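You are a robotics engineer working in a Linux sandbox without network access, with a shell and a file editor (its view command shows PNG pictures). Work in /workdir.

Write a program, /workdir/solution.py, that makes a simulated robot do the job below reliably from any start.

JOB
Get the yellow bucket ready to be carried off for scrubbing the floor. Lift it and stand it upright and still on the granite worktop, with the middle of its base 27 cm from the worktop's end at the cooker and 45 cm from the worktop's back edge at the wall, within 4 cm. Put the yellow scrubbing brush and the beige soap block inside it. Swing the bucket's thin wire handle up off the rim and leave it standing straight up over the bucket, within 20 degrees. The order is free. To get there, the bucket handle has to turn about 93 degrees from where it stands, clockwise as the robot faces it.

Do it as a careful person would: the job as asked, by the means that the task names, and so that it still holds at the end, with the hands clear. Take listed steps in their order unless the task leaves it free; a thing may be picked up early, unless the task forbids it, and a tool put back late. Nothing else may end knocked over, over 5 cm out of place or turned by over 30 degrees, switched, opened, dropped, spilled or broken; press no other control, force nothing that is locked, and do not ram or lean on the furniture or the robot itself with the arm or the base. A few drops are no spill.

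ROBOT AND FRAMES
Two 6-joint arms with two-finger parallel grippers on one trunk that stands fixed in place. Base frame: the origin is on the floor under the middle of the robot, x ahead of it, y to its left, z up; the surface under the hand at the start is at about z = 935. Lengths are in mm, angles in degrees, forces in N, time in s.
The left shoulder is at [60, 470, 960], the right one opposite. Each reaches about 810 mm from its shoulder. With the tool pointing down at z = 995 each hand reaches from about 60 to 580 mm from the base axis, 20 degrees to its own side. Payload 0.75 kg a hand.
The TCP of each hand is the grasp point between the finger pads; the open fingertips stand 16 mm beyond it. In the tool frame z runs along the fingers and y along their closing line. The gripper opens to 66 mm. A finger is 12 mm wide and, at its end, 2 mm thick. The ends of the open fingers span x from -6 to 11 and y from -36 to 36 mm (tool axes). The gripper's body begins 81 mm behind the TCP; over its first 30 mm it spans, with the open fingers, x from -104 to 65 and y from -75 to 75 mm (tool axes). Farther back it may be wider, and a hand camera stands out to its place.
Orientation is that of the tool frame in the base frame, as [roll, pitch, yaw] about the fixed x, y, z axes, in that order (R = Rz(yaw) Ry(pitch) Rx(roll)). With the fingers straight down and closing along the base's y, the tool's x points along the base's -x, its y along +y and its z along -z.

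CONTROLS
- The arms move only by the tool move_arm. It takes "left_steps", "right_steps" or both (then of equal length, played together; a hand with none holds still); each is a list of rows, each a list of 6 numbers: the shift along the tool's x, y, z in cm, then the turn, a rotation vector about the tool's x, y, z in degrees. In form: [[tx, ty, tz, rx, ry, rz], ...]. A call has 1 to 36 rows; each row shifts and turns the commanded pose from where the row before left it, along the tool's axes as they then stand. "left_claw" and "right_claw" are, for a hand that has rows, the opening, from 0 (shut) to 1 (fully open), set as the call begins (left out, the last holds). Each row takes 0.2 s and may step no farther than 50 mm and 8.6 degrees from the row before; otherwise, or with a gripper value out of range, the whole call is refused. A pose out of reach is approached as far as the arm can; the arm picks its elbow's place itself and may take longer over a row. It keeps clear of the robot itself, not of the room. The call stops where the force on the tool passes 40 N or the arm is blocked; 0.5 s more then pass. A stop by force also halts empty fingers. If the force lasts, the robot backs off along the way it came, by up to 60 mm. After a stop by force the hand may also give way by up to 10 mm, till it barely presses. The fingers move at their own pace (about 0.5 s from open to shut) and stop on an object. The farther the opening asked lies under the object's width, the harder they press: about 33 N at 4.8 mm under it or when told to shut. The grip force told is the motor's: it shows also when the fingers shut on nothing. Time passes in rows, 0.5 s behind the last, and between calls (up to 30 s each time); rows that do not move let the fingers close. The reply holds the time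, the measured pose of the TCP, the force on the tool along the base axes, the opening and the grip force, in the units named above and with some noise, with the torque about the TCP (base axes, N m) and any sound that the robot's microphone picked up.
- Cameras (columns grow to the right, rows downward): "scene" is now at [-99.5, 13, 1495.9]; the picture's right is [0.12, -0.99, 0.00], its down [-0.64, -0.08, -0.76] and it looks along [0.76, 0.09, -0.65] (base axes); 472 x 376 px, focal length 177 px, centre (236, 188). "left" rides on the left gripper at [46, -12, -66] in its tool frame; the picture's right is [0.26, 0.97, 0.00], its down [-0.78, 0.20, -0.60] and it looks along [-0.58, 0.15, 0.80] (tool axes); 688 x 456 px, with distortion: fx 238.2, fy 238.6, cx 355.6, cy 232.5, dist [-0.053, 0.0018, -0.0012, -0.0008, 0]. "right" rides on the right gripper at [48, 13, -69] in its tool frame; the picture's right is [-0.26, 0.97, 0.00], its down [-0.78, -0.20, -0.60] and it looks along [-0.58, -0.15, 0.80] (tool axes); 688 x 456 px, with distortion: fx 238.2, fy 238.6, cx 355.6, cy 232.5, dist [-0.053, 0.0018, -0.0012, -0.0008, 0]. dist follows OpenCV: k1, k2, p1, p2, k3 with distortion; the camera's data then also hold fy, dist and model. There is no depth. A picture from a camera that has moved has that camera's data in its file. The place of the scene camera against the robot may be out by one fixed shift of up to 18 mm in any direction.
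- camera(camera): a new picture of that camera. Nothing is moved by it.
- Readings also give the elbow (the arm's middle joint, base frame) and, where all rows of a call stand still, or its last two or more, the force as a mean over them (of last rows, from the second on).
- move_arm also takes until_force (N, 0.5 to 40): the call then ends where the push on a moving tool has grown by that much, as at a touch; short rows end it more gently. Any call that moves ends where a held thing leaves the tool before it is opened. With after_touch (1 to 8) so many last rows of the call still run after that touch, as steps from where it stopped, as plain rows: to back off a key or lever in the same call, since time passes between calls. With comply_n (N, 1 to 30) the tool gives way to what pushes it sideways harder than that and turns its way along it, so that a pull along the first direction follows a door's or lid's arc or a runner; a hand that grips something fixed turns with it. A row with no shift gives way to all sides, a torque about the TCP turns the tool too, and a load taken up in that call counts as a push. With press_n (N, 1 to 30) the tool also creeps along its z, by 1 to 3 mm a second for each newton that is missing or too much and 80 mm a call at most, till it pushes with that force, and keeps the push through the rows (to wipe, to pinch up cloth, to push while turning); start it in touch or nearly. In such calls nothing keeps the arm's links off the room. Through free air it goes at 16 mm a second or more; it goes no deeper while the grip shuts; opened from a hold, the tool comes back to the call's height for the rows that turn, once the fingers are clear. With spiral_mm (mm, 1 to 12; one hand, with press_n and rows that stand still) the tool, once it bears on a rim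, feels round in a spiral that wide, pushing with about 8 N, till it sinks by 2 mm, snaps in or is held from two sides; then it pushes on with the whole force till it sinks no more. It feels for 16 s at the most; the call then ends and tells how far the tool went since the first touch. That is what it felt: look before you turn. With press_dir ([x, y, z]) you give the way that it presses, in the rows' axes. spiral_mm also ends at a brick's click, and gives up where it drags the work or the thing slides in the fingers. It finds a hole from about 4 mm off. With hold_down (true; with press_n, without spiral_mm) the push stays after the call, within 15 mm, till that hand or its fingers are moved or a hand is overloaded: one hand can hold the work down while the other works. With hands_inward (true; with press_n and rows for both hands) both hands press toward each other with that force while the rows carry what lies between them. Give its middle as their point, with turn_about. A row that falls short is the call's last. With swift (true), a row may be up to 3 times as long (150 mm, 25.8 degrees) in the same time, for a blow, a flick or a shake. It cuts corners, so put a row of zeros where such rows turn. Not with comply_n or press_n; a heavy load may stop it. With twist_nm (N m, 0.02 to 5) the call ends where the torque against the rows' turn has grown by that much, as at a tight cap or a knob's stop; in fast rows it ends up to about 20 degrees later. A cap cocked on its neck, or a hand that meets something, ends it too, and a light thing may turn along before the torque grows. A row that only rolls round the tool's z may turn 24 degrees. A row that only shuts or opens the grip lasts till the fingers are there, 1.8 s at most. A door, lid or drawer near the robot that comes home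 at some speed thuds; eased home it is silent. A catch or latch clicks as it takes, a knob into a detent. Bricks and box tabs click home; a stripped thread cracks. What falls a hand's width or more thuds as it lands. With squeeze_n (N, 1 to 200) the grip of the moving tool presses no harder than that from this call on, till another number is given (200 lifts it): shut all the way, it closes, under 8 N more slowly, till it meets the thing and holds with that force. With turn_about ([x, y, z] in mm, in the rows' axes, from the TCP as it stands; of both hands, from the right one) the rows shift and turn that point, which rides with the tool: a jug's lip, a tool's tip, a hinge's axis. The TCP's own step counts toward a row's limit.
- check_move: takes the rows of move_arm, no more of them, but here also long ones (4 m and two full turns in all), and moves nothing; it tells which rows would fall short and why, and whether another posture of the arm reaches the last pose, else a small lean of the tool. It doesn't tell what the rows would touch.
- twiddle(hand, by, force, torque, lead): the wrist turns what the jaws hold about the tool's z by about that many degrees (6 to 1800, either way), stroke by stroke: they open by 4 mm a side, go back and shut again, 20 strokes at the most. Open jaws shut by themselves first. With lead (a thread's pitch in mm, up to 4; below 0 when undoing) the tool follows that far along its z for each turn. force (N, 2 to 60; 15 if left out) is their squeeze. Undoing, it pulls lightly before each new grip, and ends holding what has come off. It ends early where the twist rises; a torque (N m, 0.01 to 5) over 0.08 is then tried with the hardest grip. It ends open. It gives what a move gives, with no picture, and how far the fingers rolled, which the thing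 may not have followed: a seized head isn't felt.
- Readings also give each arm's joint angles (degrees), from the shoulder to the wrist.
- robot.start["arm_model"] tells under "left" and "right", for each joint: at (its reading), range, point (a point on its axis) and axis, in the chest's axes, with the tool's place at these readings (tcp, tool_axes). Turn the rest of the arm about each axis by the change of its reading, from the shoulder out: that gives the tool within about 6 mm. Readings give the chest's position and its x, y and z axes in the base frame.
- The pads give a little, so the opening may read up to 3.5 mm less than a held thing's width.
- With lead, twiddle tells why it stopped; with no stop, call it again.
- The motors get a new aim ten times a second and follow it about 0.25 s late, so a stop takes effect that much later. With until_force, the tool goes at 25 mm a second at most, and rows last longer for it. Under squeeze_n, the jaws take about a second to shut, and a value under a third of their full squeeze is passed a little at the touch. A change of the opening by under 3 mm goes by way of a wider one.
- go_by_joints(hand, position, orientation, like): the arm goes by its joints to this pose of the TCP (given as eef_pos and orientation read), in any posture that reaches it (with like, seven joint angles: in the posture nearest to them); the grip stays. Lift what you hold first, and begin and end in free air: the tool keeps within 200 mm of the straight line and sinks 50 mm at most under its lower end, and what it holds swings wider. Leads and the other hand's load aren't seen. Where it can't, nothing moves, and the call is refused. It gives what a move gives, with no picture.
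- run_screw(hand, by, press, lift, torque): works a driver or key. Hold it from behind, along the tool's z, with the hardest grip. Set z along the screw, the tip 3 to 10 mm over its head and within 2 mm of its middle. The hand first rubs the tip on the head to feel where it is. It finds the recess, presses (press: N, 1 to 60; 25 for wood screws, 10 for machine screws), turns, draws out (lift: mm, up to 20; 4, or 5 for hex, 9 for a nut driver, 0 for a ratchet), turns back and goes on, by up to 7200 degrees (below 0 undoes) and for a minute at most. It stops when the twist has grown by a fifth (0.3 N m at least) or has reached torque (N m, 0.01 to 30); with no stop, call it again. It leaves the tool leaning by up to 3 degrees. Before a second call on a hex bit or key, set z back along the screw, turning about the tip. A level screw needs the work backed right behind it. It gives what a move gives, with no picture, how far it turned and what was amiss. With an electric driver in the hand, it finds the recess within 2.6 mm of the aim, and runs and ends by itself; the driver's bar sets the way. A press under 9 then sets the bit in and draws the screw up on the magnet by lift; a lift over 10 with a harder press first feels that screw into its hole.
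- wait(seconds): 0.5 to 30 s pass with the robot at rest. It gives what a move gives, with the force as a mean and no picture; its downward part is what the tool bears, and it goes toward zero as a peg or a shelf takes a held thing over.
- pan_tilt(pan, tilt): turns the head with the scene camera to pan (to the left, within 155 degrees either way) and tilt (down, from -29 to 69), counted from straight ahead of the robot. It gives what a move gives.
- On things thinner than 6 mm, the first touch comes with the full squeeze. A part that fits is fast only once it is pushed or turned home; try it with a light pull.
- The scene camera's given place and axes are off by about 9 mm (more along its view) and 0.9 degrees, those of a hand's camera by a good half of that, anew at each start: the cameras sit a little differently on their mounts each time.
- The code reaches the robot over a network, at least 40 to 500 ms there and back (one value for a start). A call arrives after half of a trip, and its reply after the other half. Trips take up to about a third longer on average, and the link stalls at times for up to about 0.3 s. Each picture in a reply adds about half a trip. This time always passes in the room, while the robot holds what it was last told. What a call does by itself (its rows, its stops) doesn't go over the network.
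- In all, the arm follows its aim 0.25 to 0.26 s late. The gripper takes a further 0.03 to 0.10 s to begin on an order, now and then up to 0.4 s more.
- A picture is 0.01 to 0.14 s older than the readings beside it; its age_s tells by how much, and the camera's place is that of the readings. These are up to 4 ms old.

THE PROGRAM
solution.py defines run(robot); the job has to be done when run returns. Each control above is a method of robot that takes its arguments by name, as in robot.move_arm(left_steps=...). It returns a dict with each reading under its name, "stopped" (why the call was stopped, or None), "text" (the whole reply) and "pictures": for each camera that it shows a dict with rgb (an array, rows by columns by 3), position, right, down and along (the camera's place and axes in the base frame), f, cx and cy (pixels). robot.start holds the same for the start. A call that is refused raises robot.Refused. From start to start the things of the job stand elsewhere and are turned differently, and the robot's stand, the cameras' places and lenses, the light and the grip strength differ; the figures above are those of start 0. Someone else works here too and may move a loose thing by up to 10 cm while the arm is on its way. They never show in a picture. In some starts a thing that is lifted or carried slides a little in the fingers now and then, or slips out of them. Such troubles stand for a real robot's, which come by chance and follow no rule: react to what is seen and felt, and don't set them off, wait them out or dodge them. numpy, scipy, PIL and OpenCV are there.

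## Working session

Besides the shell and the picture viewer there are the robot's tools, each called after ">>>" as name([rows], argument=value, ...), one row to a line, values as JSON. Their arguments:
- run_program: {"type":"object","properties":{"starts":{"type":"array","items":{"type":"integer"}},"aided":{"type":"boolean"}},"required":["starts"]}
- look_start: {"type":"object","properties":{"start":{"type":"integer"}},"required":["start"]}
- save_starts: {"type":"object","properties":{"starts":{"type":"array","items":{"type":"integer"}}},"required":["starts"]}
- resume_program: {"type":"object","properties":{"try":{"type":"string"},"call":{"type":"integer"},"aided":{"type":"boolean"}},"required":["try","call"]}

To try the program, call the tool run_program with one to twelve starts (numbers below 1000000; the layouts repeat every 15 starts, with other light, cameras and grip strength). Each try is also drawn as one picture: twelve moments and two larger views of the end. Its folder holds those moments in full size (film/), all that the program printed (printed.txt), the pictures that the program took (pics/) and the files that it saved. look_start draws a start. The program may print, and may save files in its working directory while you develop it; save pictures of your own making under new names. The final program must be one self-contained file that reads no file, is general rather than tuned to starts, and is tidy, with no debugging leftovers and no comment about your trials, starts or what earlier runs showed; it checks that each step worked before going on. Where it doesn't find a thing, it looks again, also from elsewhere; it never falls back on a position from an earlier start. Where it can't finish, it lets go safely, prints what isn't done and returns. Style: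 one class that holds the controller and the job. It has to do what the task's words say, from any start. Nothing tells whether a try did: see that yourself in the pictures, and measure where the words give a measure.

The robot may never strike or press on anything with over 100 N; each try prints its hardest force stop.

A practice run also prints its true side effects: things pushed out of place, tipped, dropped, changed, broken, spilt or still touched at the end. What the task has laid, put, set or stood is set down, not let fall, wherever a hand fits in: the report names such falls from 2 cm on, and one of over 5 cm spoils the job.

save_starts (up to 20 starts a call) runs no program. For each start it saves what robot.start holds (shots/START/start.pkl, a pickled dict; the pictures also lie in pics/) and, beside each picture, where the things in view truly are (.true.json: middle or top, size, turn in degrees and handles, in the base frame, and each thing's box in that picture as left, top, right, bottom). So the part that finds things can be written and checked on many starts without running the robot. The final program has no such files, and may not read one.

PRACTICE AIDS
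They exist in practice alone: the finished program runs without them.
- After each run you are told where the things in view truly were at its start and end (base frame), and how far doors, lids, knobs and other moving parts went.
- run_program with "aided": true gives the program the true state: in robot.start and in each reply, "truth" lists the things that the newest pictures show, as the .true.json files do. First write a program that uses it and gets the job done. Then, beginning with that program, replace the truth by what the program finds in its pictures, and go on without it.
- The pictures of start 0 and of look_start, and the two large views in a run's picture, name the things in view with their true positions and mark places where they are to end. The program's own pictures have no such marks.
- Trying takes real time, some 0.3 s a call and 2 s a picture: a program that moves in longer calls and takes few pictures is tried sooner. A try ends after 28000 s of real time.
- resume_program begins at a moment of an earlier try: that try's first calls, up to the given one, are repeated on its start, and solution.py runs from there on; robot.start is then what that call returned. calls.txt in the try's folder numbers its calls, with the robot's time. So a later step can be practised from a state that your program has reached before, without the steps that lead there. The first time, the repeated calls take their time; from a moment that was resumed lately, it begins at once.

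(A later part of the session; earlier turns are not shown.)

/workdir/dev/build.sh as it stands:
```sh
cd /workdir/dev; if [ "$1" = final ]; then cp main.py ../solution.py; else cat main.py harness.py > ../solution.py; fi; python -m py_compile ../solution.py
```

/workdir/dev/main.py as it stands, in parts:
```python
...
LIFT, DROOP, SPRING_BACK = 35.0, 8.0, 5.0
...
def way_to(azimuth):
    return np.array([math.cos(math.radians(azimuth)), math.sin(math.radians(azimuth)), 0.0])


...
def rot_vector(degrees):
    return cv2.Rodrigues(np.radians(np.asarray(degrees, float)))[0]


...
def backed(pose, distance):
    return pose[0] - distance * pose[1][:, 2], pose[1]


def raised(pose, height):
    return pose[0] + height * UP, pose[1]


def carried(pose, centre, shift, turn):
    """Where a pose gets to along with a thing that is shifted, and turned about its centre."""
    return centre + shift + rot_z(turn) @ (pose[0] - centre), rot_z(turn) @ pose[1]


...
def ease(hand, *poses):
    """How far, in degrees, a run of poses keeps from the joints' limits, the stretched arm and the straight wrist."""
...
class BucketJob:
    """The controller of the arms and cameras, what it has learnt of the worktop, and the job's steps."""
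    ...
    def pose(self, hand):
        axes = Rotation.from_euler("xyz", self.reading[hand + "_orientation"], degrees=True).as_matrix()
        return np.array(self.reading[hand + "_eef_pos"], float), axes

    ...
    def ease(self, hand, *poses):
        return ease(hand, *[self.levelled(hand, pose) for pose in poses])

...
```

```bash
cd /workdir/dev; sed -n 860,1302p main.py
```

```text
    def look_closer(self, hand, thing, all_round=False):
        """Refits a thing from the hand's camera. Returns how far it is from where it was thought to be."""
        view, before = self.look(hand), thing.x
        guess = np.r_[before[:2], TABLE, before[3], self.tilt[hand]]
        if self.handle_up:
            view.free *= 1 - covered(view, as_seen(view, grip_parts(HANDLE_HOOKED), guess), 15)
        found = self.fit(view, thing, [guess])
        if all_round and (found is None or found.quality < 0.6):
            places = self.search(view, thing, before[:2] - 130.0, before[:2] + 130.0)
            other = self.fit(view, thing, [np.r_[place[:4], self.tilt[hand]] for place in places])
            if found is None or other is not None and other.quality > found.quality + 0.15:
                found = other
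        if found is None:
            raise RuntimeError(f"the {thing.name} is not where it was")
        thing.x, self.tilt[hand] = found.x, found.x[4:]
        if thing is self.bucket:
            self.note_handle(view)
            thing.x[2] += 0.3 * (TABLE - thing.x[2])
            self.mismatch = at_height(thing.x, TABLE) - self.surveyed
            return apart(before, found.x)
        return apart(before, found.x) + 0.5 * abs(wrap(before[3] - found.x[3], 180.0))

    def close_in(self, hand, thing, aim, stops, opening):
        """Nears the pose that aim gives along the fingers, correcting it by a look at each stop."""
        self.travel(hand, backed(self.levelled(hand, aim()), stops[0]), opening)
        if self.look_closer(hand, thing, all_round=True) > 55.0:
            raise RuntimeError(f"the {thing.name} has been moved")
        for last, stop in zip(stops, stops[1:]):
            pose = self.levelled(hand, aim())
            self.move(hand, backed(pose, last), backed(pose, stop), step=15.0, within=2.0)
            if self.look_closer(hand, thing) > max(15.0, 0.5 * stop):
                raise RuntimeError(f"the {thing.name} has been moved")

    # Bringing the bucket within reach

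    def unfitness(self, spot):
        """How badly a spot suits the loading: too far for the left arm, or too near the things to be picked."""
        far = apart(spot, SHOULDER["left"])
        cost = max(far - 490.0, 0.0) ** 2 / 900.0 + max(far - self.farthest, 0.0) / 2.0
        for thing in self.outside:
            if thing.x is not None:
                near = apart(spot, thing.x)
                cost += max(215.0 - near, 0.0) ** 2 / 400.0 + max(thing.berth - near, 0.0) / 2.0
        return cost

    def loading_spot(self):
        spots = [np.array([self.front + x, self.goal[1] + y, TABLE])
                 for x in (100.0, 120.0, 140.0) for y in np.arange(-60.0, 200.0, 5.0)]
        return min(spots, key=lambda spot: self.unfitness(spot) + apart(spot, SHOULDER["right"]) / 200.0)

    @staticmethod
    def handle_astray(spot, side):
        return abs(wrap(side - azimuth_of(SHOULDER["left"][:2] - spot[:2])))

    def is_staged(self, centre, side, spot):
        """Whether a bucket at a place, with its handle to a side, is about as fit for loading as at the best spot."""
        return self.unfitness(centre) < self.unfitness(spot) + 2.0 and self.handle_astray(centre, side) < 65.0

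    def rim_grasps(self):
        """The grasps on the rim that a hand can make, each with how awkward it is.

        A canted grasp reaches farther, but tilts the bucket at first, and so is the last resort."""
        centre, (handle, doubt) = self.bucket.x, self.handle_side()
        body = hand_points(56.0)
        body = body[body[:, 2] < -70.0]
        leans, grasps = (-56, -50, -40, -25, 0, 25, 40, 50, 56), []
        for hand, *grasp in itertools.product(SHOULDER, range(0, 360, 10), leans, (-1, 1), (0, 10, 20)):
            (side, lean, _, cant), pose = grasp, rim_pose(centre, *grasp)
            poses = [backed(pose, 90.0), pose, raised(rim_pose(centre, *grasp, DROOP), LIFT)]
            off, margin = abs(wrap(side - handle)), self.ease(hand, *poses)
            if off > 30.0 + doubt and margin > 4.0 and self.gaps(hand, poses, body).min() > 0.0:
                at_handle = 2.0 * (off < 105.0 + doubt) + 2.0 * (abs(off - 90.0) < 15.0) + (off > 160.0)
                awkward = (lean / 40.0) ** 4 + 4.0 * cant + at_handle + max(14.0 - margin, 0.0) / 6.0
                grasps.append((awkward + self.whim(), hand, grasp))
        return grasps

    def plan_rim_carry(self, spot, grasps, margin):
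        """The hand, its grasp, the turn and the way that bring the bucket nearest to how it is to stand."""
        centre, handle = self.bucket.x[:3], self.handle_side()[0]
        halts = [np.array([self.front + 100.0, y, TABLE]) for y in np.arange(spot[1], self.goal[1] - 140.0, -30.0)]
        ends = []
        for place, turn in itertools.product([spot] + halts[:5], range(-120, 121, 10)):
            astray = max(self.handle_astray(place, handle + turn) - 30.0, 0.0)
            unready = not self.is_staged(place, handle + turn, spot)
            cost = abs(turn) / 40.0 + astray / 6.0 + apart(place, spot) / 8.0 + 6.0 * unready
            ends.append((cost, at_height(place - self.surveyed, 0.0), turn))
        pairs = sorted(itertools.product(grasps, ends), key=lambda pair: pair[0][0] + pair[1][0])
        for (_, hand, grasp), (_, shift, turn) in pairs:
            def pose_at(share):
                side, lean, flip, cant = grasp
                pose = rim_pose(centre + shift * share, side + turn * share, lean, flip, cant * (1.0 - share), DROOP)
                return self.levelled(hand, pose)

            if ease(hand, raised(pose_at(1.0), LIFT)) > margin:
                way = [pose_at(share) for share in np.linspace(0.0, 1.0, 9)]
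                if ease(hand, *[raised(pose, LIFT) for pose in way], way[-1], backed(way[-1], 60.0)) > margin:
                    return hand, grasp, turn, way
        raise RuntimeError("no hand can carry the bucket by its rim")

    def carry_by_rim(self):
        """Brings the bucket to the loading spot, or as near to that as one grasp allows."""
        spot = self.loading_spot()
        hand, grasp, _, _ = self.plan_rim_carry(spot, self.rim_grasps(), 4.0)
        try:
            self.close_in(hand, self.bucket, lambda: rim_pose(self.bucket.x, *grasp), (90.0, 50.0), 56.0)
            if abs(wrap(grasp[0] - self.handle_side()[0])) < 25.0:
                raise RuntimeError("the handle's grip lies where the rim was to be taken")
            _, _, turn, way = self.plan_rim_carry(spot, [(0.0, hand, grasp)], -4.0)
            pose = self.levelled(hand, rim_pose(self.bucket.x, *grasp))
            self.move(hand, backed(pose, 50.0), pose, step=12.0, within=3.0)
            if self.pinch(hand) < 2.0:
                raise RuntimeError("the fingers missed the rim")
            self.carry(hand, way)
            self.note_turn(turn)
        finally:
            self.release(hand, 56.0)
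            self.back_off(hand, 70.0, 20.0)

    def carry(self, hand, way, plumb=False):
        """Lifts the bucket a little, takes it over the poses of the way and sets it down, also if that is cut short.

        With plumb, the grip is eased just above the worktop, so that what it holds turns by the bucket's weight."""
        try:
            self.move(hand, raised(way[0], LIFT), step=10.0)
            self.move(hand, *[raised(pose, LIFT) for pose in way], step=15.0, turn=4.0)
            if plumb:
                self.move(hand, raised(way[-1], 0.8 * LIFT), step=6.0)
                self.pinch(hand, GENTLY)
        finally:
            if self.opening(hand) > 2.0:
                place = self.pose(hand)[0] if plumb else self.meant[hand][0]
                height = way[0][0][2] - (1.0 if plumb else 3.0)
                self.move(hand, (at_height(place, height), self.meant[hand][1]), step=5.0)

    # Loading the bucket

    @staticmethod
    def grasp_pose(thing, heading, lean, sideways):
        heading += wrap(thing.x[3] - heading, 180.0)
        axes = tool(heading, lean, sideways)
        return thing.x[:3] + UP * thing.grasp - way_to(heading) * 8.0 * math.sin(math.radians(lean)), axes

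    def plan_pick(self, thing):
        """The heading, the lean and the sideways lean with which the hand best gets at a thing."""
        points, plans = hand_points(FULLY_OPEN), []
        for style in itertools.product(thing.x[3] + np.array([0.0, 180.0]), range(0, 51, 5), range(-55, 56, 5)):
            pose, lean, sideways = self.grasp_pose(thing, *style), style[1], abs(style[2])
            poses = [backed(pose, 80.0), raised(pose, 50.0), pose]
            margin = self.ease("left", *poses)
            if margin > 2.0:
                gap = self.gaps("left", poses, points[points[:, 2] < 0.0], ignore=thing).min()
                extreme = max(lean - 45.0, 0.0) + max(sideways - 40.0, 0.0)
                awkward = 0.2 * abs(lean - 15.0) + thing.sideways * sideways + 3.0 * extreme + self.whim()
                plans += [(awkward - 0.6 * min(margin, 10.0) - 0.5 * min(gap, 20.0), *style)] * int(gap > 0.0)
        if not plans:
            thing.berth, self.badly_placed = min(apart(thing.x, self.bucket.x) + 30.0, 260.0), True
            raise RuntimeError(f"the hand cannot get at the {thing.name}")
        return min(plans)[1:]

    def lookout(self, spot):
        """A pose in which the left hand, and so its camera, points at a spot from a little way off, or None."""
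        heading = azimuth_of(spot[:2] - SHOULDER["left"][:2])
        for back, lean in itertools.product((150.0, 190.0, 230.0, 300.0), range(15, 70, 5)):
            pose = backed((at_height(spot, TABLE + 40.0), tool(heading, lean)), back)
            if ease("left", pose) > 5.0 and self.gaps("left", [pose], hand_points(FULLY_OPEN))[0] > 25.0:
                return pose
        return None

    def seek(self, thing):
        """Whether the left hand's camera finds a thing: where the head saw it, or else anywhere on the worktop."""
        spots = [np.array([self.front + x, self.goal[1] + y])
                 for y in (300.0, 150.0, 450.0, 0.0) for x in (300.0, 130.0)]
        for spot in spots if thing.x is None else [thing.x[:2]] + spots:
            pose = self.lookout(spot)
            if pose is not None:
                self.travel("left", pose, FULLY_OPEN)
                view = self.look("left")
                guesses = self.search(view, thing, spot - 150.0, spot + 150.0)
                found = self.fit(view, thing, [np.r_[guess[:4], self.tilt["left"]] for guess in guesses])
                if found is not None and found.quality > 0.6:
                    thing.x, self.tilt["left"] = found.x, found.x[4:]
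                    return True
        return False

    def pick(self, thing):
        """Takes hold of a thing and lifts it a little. Returns the hand's lean forwards and sideways."""
        style = self.plan_pick(thing)
        try:
            self.close_in("left", thing, lambda: self.grasp_pose(thing, *style), (80.0, 35.0, 0.0), FULLY_OPEN)
            if abs(self.pinch("left") - thing.width + 2.0) > 7.0:
                raise RuntimeError(f"the fingers missed the {thing.name}")
        except RuntimeError:
            self.release("left", FULLY_OPEN)
            self.back_off("left", 80.0)
            raise
        point, axes = self.grasp_pose(thing, *style)
        self.load = [(part @ rot_z(thing.x[3]).T + thing.x[:3] - point) @ axes for part in thing.parts + thing.feet]
        self.held, thing.taken_at, thing.underside = thing, self.meant["left"], (thing.x[:3] - point) @ axes
        self.move("left", raised(thing.taken_at, 50.0), step=12.0)
        return style[1:]

    def plan_way_in(self, thing, lean, sideways):
        """Poses from over the rim down to where the held thing rests on the floor or on what is there already.

        A thing held aslant is sunk a little farther, so that it levels out between the fingers and does not drop."""
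        centre = self.bucket.x
        ahead = azimuth_of(centre[:2] - SHOULDER["left"][:2])
        held, points = np.vstack(self.load), hand_points(min(thing.width + 15.0, FULLY_OPEN))

        def best_pose(height, tip_below, rolls, sink):
            options = []
            for tip, roll in itertools.product(range(tip_below - 20, tip_below + 21, 5), rolls):
                axes = tool(ahead, lean + tip, sideways * roll)
                turned = held @ axes.T
                middle = (turned.min(0) + turned.max(0)) / 2
                middle[2] = turned[:, 2].min() + sink * (thing.underside @ axes[2] - turned[:, 2].min())
                for forward, left in itertools.product(range(-24, 25, 4), (-8, 0, 8)):
                    pose = centre[:3] + height * UP - middle + rot_z(ahead) @ [forward, left, 0.0], axes
                    margin = self.ease("left", pose)
                    if margin > 2.0:
                        hand_room = min(gap_in_bucket(centre, arm_points("left", pose, points)), 16.0)
                        room = hand_room + 1.5 * min(gap_in_bucket(centre, turned + pose[0]), 14.0)
                        askew = 0.3 * abs(tip - tip_below) + 0.1 * (1.0 - roll) * abs(sideways)
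                        cost = askew + 0.03 * math.hypot(forward, left) - room - min(margin, 8.0)
                        options.append((cost, tip, roll, pose))
            if not options:
                self.farthest, self.badly_placed = apart(centre, SHOULDER["left"]) - 25.0, True
                raise RuntimeError("the hand cannot reach into the bucket")
            return min(options, key=lambda option: option[0])[1:]

        way, tip, rolls = [], 0, (1.0, 0.5, 0.0)
        for height in np.linspace(FLOOR + (8.0 if thing is self.soap else 36.0), RIM + 35.0, 7):
            tip, roll, pose = best_pose(height, tip, rolls, 0.0 if way else 0.55)
            way, rolls = [pose] + way, (roll,)
        return way

    def look_into_bucket(self):
        """Refits the bucket from above. Returns the colours of its floor."""
        ahead = azimuth_of(self.bucket.x[:2] - SHOULDER["left"][:2])
        over = at_height(self.bucket.x, TABLE + RIM + 60.0)
        poses = [(over - 2.0 * lean * way_to(ahead), tool(ahead, lean)) for lean in (30.0, 38.0, 46.0)]
        self.travel("left", max(poses, key=lambda pose: min(ease("left", pose), 2.0)), FULLY_OPEN)
        self.look_closer("left", self.bucket, all_round=True)
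        return floor_colours(self.look("left"), self.bucket.x)

    def lower_in(self, thing, style):
        """Sets the held thing down in the bucket and takes the hand out again."""
        way = [self.levelled("left", pose) for pose in self.plan_way_in(thing, *style)]
        self.travel("left", way[0])
        if self.follow_bucket() > 12.0:
            raise RuntimeError("the bucket has been moved")
        try:
            self.move("left", *way[:2], step=15.0, turn=4.0, within=4.0)
            self.move("left", *way[2:], step=10.0, turn=4.0)
            if self.opening("left") < 3.0:
                raise RuntimeError(f"the {thing.name} has slipped out")
            self.let_go(thing.width + 15.0)
        finally:
            above = [pose for pose in way[:0:-1] if pose[0][2] > self.meant["left"][0][2]]
            self.move("left", *above, way[0], step=20.0, turn=5.0)

    def let_go(self, opening):
        self.release("left", opening)
        self.load, self.held = [], None

    def stow(self, thing):
        """Puts a thing in the bucket and sees that it is there; one that has slipped may be there already."""
        floor = self.look_into_bucket()
        tilt_at_bucket = self.tilt["left"]
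        if self.seek(thing):
            thing.floor = floor
            style = self.pick(thing)
            self.tilt["left"] = tilt_at_bucket
            self.lower_in(thing, style)
            floor = self.look_into_bucket()
        if thing.floor is None or not floor_differs(thing.floor, floor):
            raise RuntimeError(f"the {thing.name} is not to be seen")
        self.outside.remove(thing)

    def clear_hand(self):
        """Lays back a thing whose stowing was cut short, unless it has slipped out."""
        if self.pinch("left") > 3.0:
            self.travel("left", raised(self.held.taken_at, 50.0))
            self.move("left", self.held.taken_at, step=8.0)
        self.let_go(FULLY_OPEN)
        self.back_off("left", 80.0)

    # The handle

    def glide(self, poses, **options):
        self.move("left", *[self.levelled("left", pose) for pose in poses], **options)

    def plan_swing(self):
        """The style in which the hand can best raise the handle and then carry the bucket by it."""
        plans = []
        for style in itertools.product(range(-35, 36, 5), (-1, 1)):
            poses = hook_poses(self.bucket.x, style) + arc_poses(self.bucket.x, style)
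            way = [self.levelled("left", pose) for pose in poses]
            margin = min(ease("left", backed(way[0], 80.0), *way), self.plan_haul(way[-1])[0])
            plans += [(abs(style[0]) / 5.0 - min(margin, 12.0) + self.whim(), style)] * int(margin > 1.0)
        if not plans:
            self.badly_placed = True
            raise RuntimeError("the hand cannot get under the handle")
        return min(plans)[1]

    def plan_haul(self, pose):
        """For a hand that holds the standing handle in a pose: its ease, the bucket's turn and its way to the goal.

        To reach a far goal the hand tips up about the handle's grip, which lowers the wrist."""
        plans, shift, grip_axis = [], self.goal - self.surveyed, way_to(self.bucket.x[3] + 90.0)
        for turn, tip in itertools.product(range(-81, 82, 9), (0.0, 8.0, 16.0)):
            way = []
            for share in np.linspace(0.0, 1.0, 5):
                tipped = pose[0], rot_vector(share * tip * grip_axis) @ pose[1]
                way.append(carried(tipped, self.bucket.x[:3], share * shift, share * turn))
            margin = ease("left", *[raised(each, LIFT) for each in way], way[-1], backed(way[-1], 80.0))
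            plans.append((min(margin, 12.0) - abs(turn) / 10.0 - 0.75 * tip, margin, turn, way))
        return max(plans, key=lambda plan: plan[0])[1:]

    def fit_grip(self):
        """The bucket's place and turn as the resting handle's grip shows them, white against the wall."""
        view, grip = self.look("left"), grip_parts(HANDLE_AT_REST)
        score = white_score(view) * view.free * covered(view, as_seen(view, self.bucket.parts, self.bucket.x), 0)
        spread = [3, 3, 4, 8, 0.01, 0.01]
        found = fit_outline(view, score, lambda x: as_seen(view, grip, x), self.bucket.x, spread, (24, 14, 8, 4))
        if found.quality < 0.4:
            raise RuntimeError("the handle's grip is not where it was")
        return found.x

    def hook_handle(self, style):
        """Lifts the resting handle on the lower finger till it leans."""
        self.close_in("left", self.bucket, lambda: hook_poses(self.bucket.x, style)[0], (80.0, 40.0, 0.0), FULLY_OPEN)
        way = hook_poses(self.fit_grip(), style)
        self.glide(way[:2], step=5.0, within=2.0)
        self.handle_up = True
        self.glide(way[2:], step=7.0)

    def retake_handle(self, style):
        """Brings the open jaws round the grip of the standing handle."""
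        self.close_in("left", self.bucket, lambda: hook_poses(self.bucket.x, style)[-1], (60.0, 0.0), FULLY_OPEN)
        self.glide(arc_poses(self.bucket.x, style), step=10.0, within=2.0)

    def holds_grip(self):
        return 4.0 < self.opening("left") < 2.0 * GRIP_RADIUS + 6.0

    def pinch_grip(self, force):
        self.pinch("left", force)
        if not self.holds_grip():
            self.handle_missed += 1
            raise RuntimeError("the fingers do not hold the handle's grip")
        self.handle_missed = 0

    def stand_handle(self, style):
        """Sets the leaning handle upright, held so gently that its grip turns between the fingers.

        That narrows the opening, which can end a call as if the grip were lost; the move is then taken up again."""
        with contextlib.suppress(RuntimeError):
            self.look_closer("left", self.bucket)
        way = arc_poses(self.bucket.x, style)
        self.glide(way[:1], step=5.0, within=2.0)
        self.pinch_grip(GENTLY)
        for part in (way[1:4], way[4:]):
            try:
                self.glide(part, step=7.0)
            except RuntimeError:
                if not self.holds_grip():
                    raise
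                self.glide(part[-1:], step=7.0)

    def haul(self):
        """Carries the bucket to the goal by its handle, which hangs plumb as it is set down."""
        _, turn, way = self.plan_haul(self.meant["left"])
        self.pinch_grip(FIRMLY)
        self.carry("left", way, plumb=True)
        self.note_turn(turn)
        self.bucket.x[3] += turn
        self.follow_bucket()

    def finish(self):
        """Raises the handle, brings the bucket to the goal by it, and leaves it standing."""
        style = self.plan_swing()
        try:
            if self.handle_up:
                self.retake_handle(style)
            else:
                self.hook_handle(style)
                self.stand_handle(style)
            self.follow_bucket()
            for _ in range(3):
                self.haul()
                if apart(self.surveyed, self.goal) < 0.25 * PLACE_TOLERANCE:
                    break
            self.move("left", carried(self.meant["left"], self.surveyed, -SPRING_BACK * way_to(self.bucket.x[3]), 0.0))
        finally:
            self.release("left", FULLY_OPEN)
            self.back_off("left", 80.0)

    # The job

    def undone(self, share):
        """What is not done, judged with a share of the tolerance."""
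        left = [f"the {thing.name} is not in the bucket" for thing in self.outside]
        if not self.handle_up:
            left.append("the handle does not stand upright")
        if self.goal is None or apart(self.surveyed, self.goal) > share * PLACE_TOLERANCE:
            left.append("the bucket is not at its place")
        return left

    def take_step(self):
        unready = len(self.outside) == 2 and not self.is_staged(self.bucket.x, self.bucket.x[3], self.loading_spot())
        if unready or self.badly_placed:
            self.badly_placed = False
            self.carry_by_rim()
        elif self.outside:
            self.stow(self.outside[0])
        else:
            self.finish()

    def take_stock(self):
        """Empties the hand, takes the arms out of the head's view and surveys the worktop."""
        if self.held:
            self.clear_hand()
        self.go_home()
        self.survey()

    def work(self):
        self.look("scene")
        self.look("left")
        for steps_left in range(MOST_STEPS, -1, -1):
            try:
                self.take_stock()
                if not self.undone(0.6) or not steps_left:
                    break
                self.take_step()
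                self.setbacks = 0
            except (RuntimeError, ValueError, cv2.error, self.robot.Refused) as trouble:
                print("Trying again:", trouble)
                self.setbacks += 1
        print("Not done: " + "; ".join(self.undone(1.0)) if self.undone(1.0) else "The bucket stands ready.")


def run(robot):
    BucketJob(robot).work()
```

```bash
cd /workdir/dev; cat force1.py | head -30; cat > force_tip.py <<'EOF'


def _forced_haul(self, pose):
    plans, shift, grip_axis = [], self.goal - self.surveyed, way_to(self.bucket.x[3] + 90.0)
    first = not getattr(self, "_hauled", False)
    for turn, tip in itertools.product(range(-81, 82, 9), (16.0,) if first else (0.0,)):
        way = []
        for share in np.linspace(0.0, 1.0, 5):
            tipped = pose[0], rot_vector(share * tip * grip_axis) @ pose[1]
            way.append(carried(tipped, self.bucket.x[:3], share * shift, share * turn))
        margin = ease("left", *[raised(each, LIFT) for each in way], way[-1], backed(way[-1], 80.0))
        plans.append((min(margin, 12.0) - abs(turn) / 10.0 - 0.75 * tip, margin, turn, way))
    return max(plans, key=lambda plan: plan[0])[1:]


_old_haul = BucketJob.haul


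def _haul(self):
    _old_haul(self)
    self._hauled = True


BucketJob.plan_haul = _forced_haul
BucketJob.haul = _haul
EOF
cat main.py harness.py force_tip.py > ../solution.py; python -m py_compile ../solution.py && echo ok
```

```text
_rg=Traced.rim_grasps
def rg(s):
    s.nrg=getattr(s,'nrg',0)+1; want={1:20,2:10}.get(s.nrg,0)
    return [g for g in _rg(s) if g[2][3]==want and (abs(g[2][1])>=50 or not want)]
Traced.rim_grasps=rg
_sh=Traced.stand_handle
def sh(s,style):
    _sh(s,style)
    if not hasattr(s,'forced'): s.forced=1; raise Trouble('forced')
Traced.stand_handle=sh
_pp=Traced.plan_pick
def pp(s,thing):
    if thing is s.brush: thing.sideways=-3.5
    return _pp(s,thing)
Traced.plan_pick=pp
ok
```

>>> run_program(starts=[3015,3016,3017], aided=true)

```text
start 3015: the program ran to its end; ended at 203 s after 117 calls; force stops 0; side effects: none; picture: runs/026_start3015/film.png
truly, at the start (base frame, mm): bucket middle [470.0, -140.0, 1055.0], turned 180.0 degrees; far worktop top [510.0, 170.0, 949.0], turned -90.0 degrees; scrubbing brush middle [575.0, 287.0, 991.0], turned 91.0 degrees; soap block middle [439.0, 344.0, 968.0], turned -25.0 degrees; bucket handle middle [470.0, -34.0, 1139.0], turned to 93.0 degrees (shut 93.0, open -93.0); front left burner knob middle [318.0, -473.0, 832.0], turned to 0.0 degrees (shut 0.0, open 180.0); back left burner knob middle [318.0, -545.0, 832.0], turned to 0.0 degrees (shut 0.0, open 180.0); oven dial middle [318.0, -340.0, 832.0], turned to 0.0 degrees (shut 0.0, open 240.0); middle burner knob middle [318.0, -618.0, 832.0], turned to 0.0 degrees (shut 0.0, open 180.0); cooker glass lid middle [542.0, -675.0, 940.0], turned to -0.0 degrees (shut 0.0, open 90.0); oven light button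 middle [323.0, -750.0, 850.0], slid to -0.0 (shut 0.0, open 3.0)
truly, at the end (base frame, mm): bucket middle [505.0, 48.0, 1055.0], turned -179.0 degrees; far worktop top [510.0, 170.0, 949.0], turned -90.0 degrees; scrubbing brush middle [509.0, 49.0, 1032.0], turned 106.0 degrees; soap block middle [504.0, 58.0, 971.0], turned -76.0 degrees; bucket handle middle [505.0, 51.0, 1251.0], turned to 1.6 degrees (shut 93.0, open -93.0); front left burner knob middle [318.0, -473.0, 832.0], turned to 0.0 degrees (shut 0.0, open 180.0); back left burner knob middle [318.0, -545.0, 832.0], turned to 0.0 degrees (shut 0.0, open 180.0); oven dial middle [318.0, -340.0, 832.0], turned to 0.0 degrees (shut 0.0, open 240.0); middle burner knob middle [318.0, -618.0, 832.0], turned to 0.0 degrees (shut 0.0, open 180.0); cooker glass lid middle [542.0, -675.0, 940.0], turned to -0.0 degrees (shut 0.0, open 90.0); oven light button middle [323.0, -750.0, 850.0], slid to -0.0 (shut 0.0, open 3.0)
truly, parts that move: bucket handle turns from 93 (shut) to -93 (open) degrees: 93 at the start, -2.4 to 93 on the way, 1.6 at the end; front left burner knob turns from 0 (shut) to 180 (open) degrees: 0 at the start, 0 to 0 on the way, 0 at the end; back left burner knob turns from 0 (shut) to 180 (open) degrees: 0 at the start, 0 to 0 on the way, 0 at the end; oven dial turns from 0 (shut) to 240 (open) degrees: 0 at the start, 0 to 0 on the way, 0 at the end; middle burner knob turns from 0 (shut) to 180 (open) degrees: 0 at the start, 0 to 0 on the way, 0 at the end; cooker glass lid turns from 0 (shut) to 90 (open) degrees: -0 at the start, -0 to -0 on the way, -0 at the end; oven light button slides from 0 (shut) to 3 (open) mm: -0 at the start, -0 to -0 on the way, -0 at the end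; top green drawer slides from 0 (shut) to 390 (open) mm: 0 at the start, 0 to 0 on the way, 0 at the end
floor 342 [ 31. 104.]
floor 346 [ 68. 449.]
The bucket stands ready.
 B[505,48,1055]y-179t0 S[504,58,971]y-76t0 R[509,49,1032]y106t0 H2

start 3016: the program ran to its end; ended at 245 s after 131 calls; force stops 0; side effects: none; picture: runs/026_start3016/film.png
truly, at the start (base frame, mm): bucket middle [543.0, -84.0, 1055.0], turned -90.0 degrees; far worktop top [460.0, 170.0, 949.0], turned -90.0 degrees; scrubbing brush middle [543.0, 310.0, 991.0], turned -1.0 degrees; soap block middle [385.0, 255.0, 968.0], turned -176.0 degrees; bucket handle middle [437.0, -85.0, 1139.0], turned to 93.0 degrees (shut 93.0, open -93.0); front left burner knob middle [268.0, -473.0, 832.0], turned to 0.0 degrees (shut 0.0, open 180.0); back left burner knob middle [268.0, -545.0, 832.0], turned to 0.0 degrees (shut 0.0, open 180.0); oven dial middle [268.0, -340.0, 832.0], turned to 0.0 degrees (shut 0.0, open 240.0); cooker glass lid middle [492.0, -675.0, 940.0], turned to -0.0 degrees (shut 0.0, open 90.0); middle burner knob middle [268.0, -618.0, 832.0], turned to 0.0 degrees (shut 0.0, open 180.0); coffee cup middle [692.0, 636.0, 1196.0], turned 71.0 degrees
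truly, at the end (base frame, mm): bucket middle [454.0, 50.0, 1055.0], turned -92.0 degrees; far worktop top [460.0, 170.0, 949.0], turned -90.0 degrees; scrubbing brush middle [454.0, 56.0, 1032.0], turned -11.0 degrees; bucket handle middle [451.0, 50.0, 1251.0], turned to 1.6 degrees (shut 93.0, open -93.0); front left burner knob middle [268.0, -473.0, 832.0], turned to 0.0 degrees (shut 0.0, open 180.0); back left burner knob middle [268.0, -545.0, 832.0], turned to 0.0 degrees (shut 0.0, open 180.0); oven dial middle [268.0, -340.0, 832.0], turned to 0.0 degrees (shut 0.0, open 240.0); cooker glass lid middle [492.0, -675.0, 940.0], turned to -0.0 degrees (shut 0.0, open 90.0); middle burner knob middle [268.0, -618.0, 832.0], turned to 0.0 degrees (shut 0.0, open 180.0); coffee cup middle [692.0, 636.0, 1196.0], turned 71.0 degrees
truly, parts that move: bucket handle turns from 93 (shut) to -93 (open) degrees: 93 at the start, -1.7 to 93 on the way, 1.6 at the end; front left burner knob turns from 0 (shut) to 180 (open) degrees: 0 at the start, 0 to 0 on the way, 0 at the end; back left burner knob turns from 0 (shut) to 180 (open) degrees: 0 at the start, 0 to 0 on the way, 0 at the end; oven dial turns from 0 (shut) to 240 (open) degrees: 0 at the start, 0 to 0 on the way, 0 at the end; cooker glass lid turns from 0 (shut) to 90 (open) degrees: -0 at the start, -0 to -0 on the way, -0 at the end; middle burner knob turns from 0 (shut) to 180 (open) degrees: 0 at the start, 0 to 0 on the way, 0 at the end; top green drawer slides from 0 (shut) to 390 (open) mm: 0 at the start, 0 to 0 on the way, 0 at the end
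floor 327 [ 33. 121.]
floor 342 [ 56. 512.]
The bucket stands ready.
 B[454,50,1055]y-92t0 S[394,71,971]y130t0 R[454,56,1032]y-11t0 H2

start 3017: the program ran to its end; ended at 248 s after 119 calls; force stops 0; side effects: none; picture: runs/026_start3017/film.png
truly, at the start (base frame, mm): bucket middle [523.0, -45.0, 1055.0], turned -74.0 degrees; far worktop top [510.0, 170.0, 949.0], turned -90.0 degrees; scrubbing brush middle [579.0, 289.0, 991.0], turned -34.0 degrees; soap block middle [386.0, 355.0, 968.0], turned 180.0 degrees; bucket handle middle [421.0, -74.0, 1139.0], turned to 93.0 degrees (shut 93.0, open -93.0); front left burner knob middle [318.0, -473.0, 832.0], turned to 0.0 degrees (shut 0.0, open 180.0); back left burner knob middle [318.0, -545.0, 832.0], turned to 0.0 degrees (shut 0.0, open 180.0); oven dial middle [318.0, -340.0, 832.0], turned to 0.0 degrees (shut 0.0, open 240.0); middle burner knob middle [318.0, -618.0, 832.0], turned to 0.0 degrees (shut 0.0, open 180.0); cooker glass lid middle [542.0, -675.0, 940.0], turned to -0.0 degrees (shut 0.0, open 90.0); oven light button middle [323.0, -750.0, 850.0], slid to -0.0 (shut 0.0, open 3.0)
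truly, at the end (base frame, mm): bucket middle [511.0, 45.0, 1055.0], turned -98.0 degrees; far worktop top [510.0, 170.0, 949.0], turned -90.0 degrees; scrubbing brush middle [506.0, 46.0, 1032.0], turned -31.0 degrees; bucket handle middle [501.0, 47.0, 1251.0], turned to 5.4 degrees (shut 93.0, open -93.0); front left burner knob middle [318.0, -473.0, 832.0], turned to 0.0 degrees (shut 0.0, open 180.0); back left burner knob middle [318.0, -545.0, 832.0], turned to 0.0 degrees (shut 0.0, open 180.0); oven dial middle [318.0, -340.0, 832.0], turned to 0.0 degrees (shut 0.0, open 240.0); middle burner knob middle [318.0, -618.0, 832.0], turned to 0.0 degrees (shut 0.0, open 180.0); cooker glass lid middle [542.0, -675.0, 940.0], turned to -0.0 degrees (shut 0.0, open 90.0); oven light button middle [323.0, -750.0, 850.0], slid to -0.0 (shut 0.0, open 3.0)
truly, parts that move: bucket handle turns from 93 (shut) to -93 (open) degrees: 93 at the start, -2.7 to 93 on the way, 5.4 at the end; front left burner knob turns from 0 (shut) to 180 (open) degrees: 0 at the start, 0 to 0 on the way, 0 at the end; back left burner knob turns from 0 (shut) to 180 (open) degrees: 0 at the start, 0 to 0 on the way, 0 at the end; oven dial turns from 0 (shut) to 240 (open) degrees: 0 at the start, 0 to 0 on the way, 0 at the end; middle burner knob turns from 0 (shut) to 180 (open) degrees: 0 at the start, 0 to 0 on the way, 0 at the end; cooker glass lid turns from 0 (shut) to 90 (open) degrees: -0 at the start, -0 to -0 on the way, -0 at the end; oven light button slides from 0 (shut) to 3 (open) mm: -0 at the start, -0 to -0 on the way, -0 at the end; top green drawer slides from 0 (shut) to 390 (open) mm: 0 at the start, 0 to 0 on the way, 0 at the end
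floor 285 [ 32. 104.]
floor 305 [ 59. 504.]
The bucket stands ready.
 B[511,45,1055]y-98t0 S[501,50,971]y147t0 R[506,46,1032]y-31t0 H5
```

```bash
cd /workdir/dev; cp main.py main_v9.py; bash build.sh final; cmp main.py ../solution.py && echo same; grep -n "truth\|open(\|pickle\|import " ../solution.py
```

```text
same
10:import contextlib
11:import itertools
12:import math
13:from types import SimpleNamespace
15:import cv2
16:import numpy as np
17:from scipy.spatial.transform import Rotation
```

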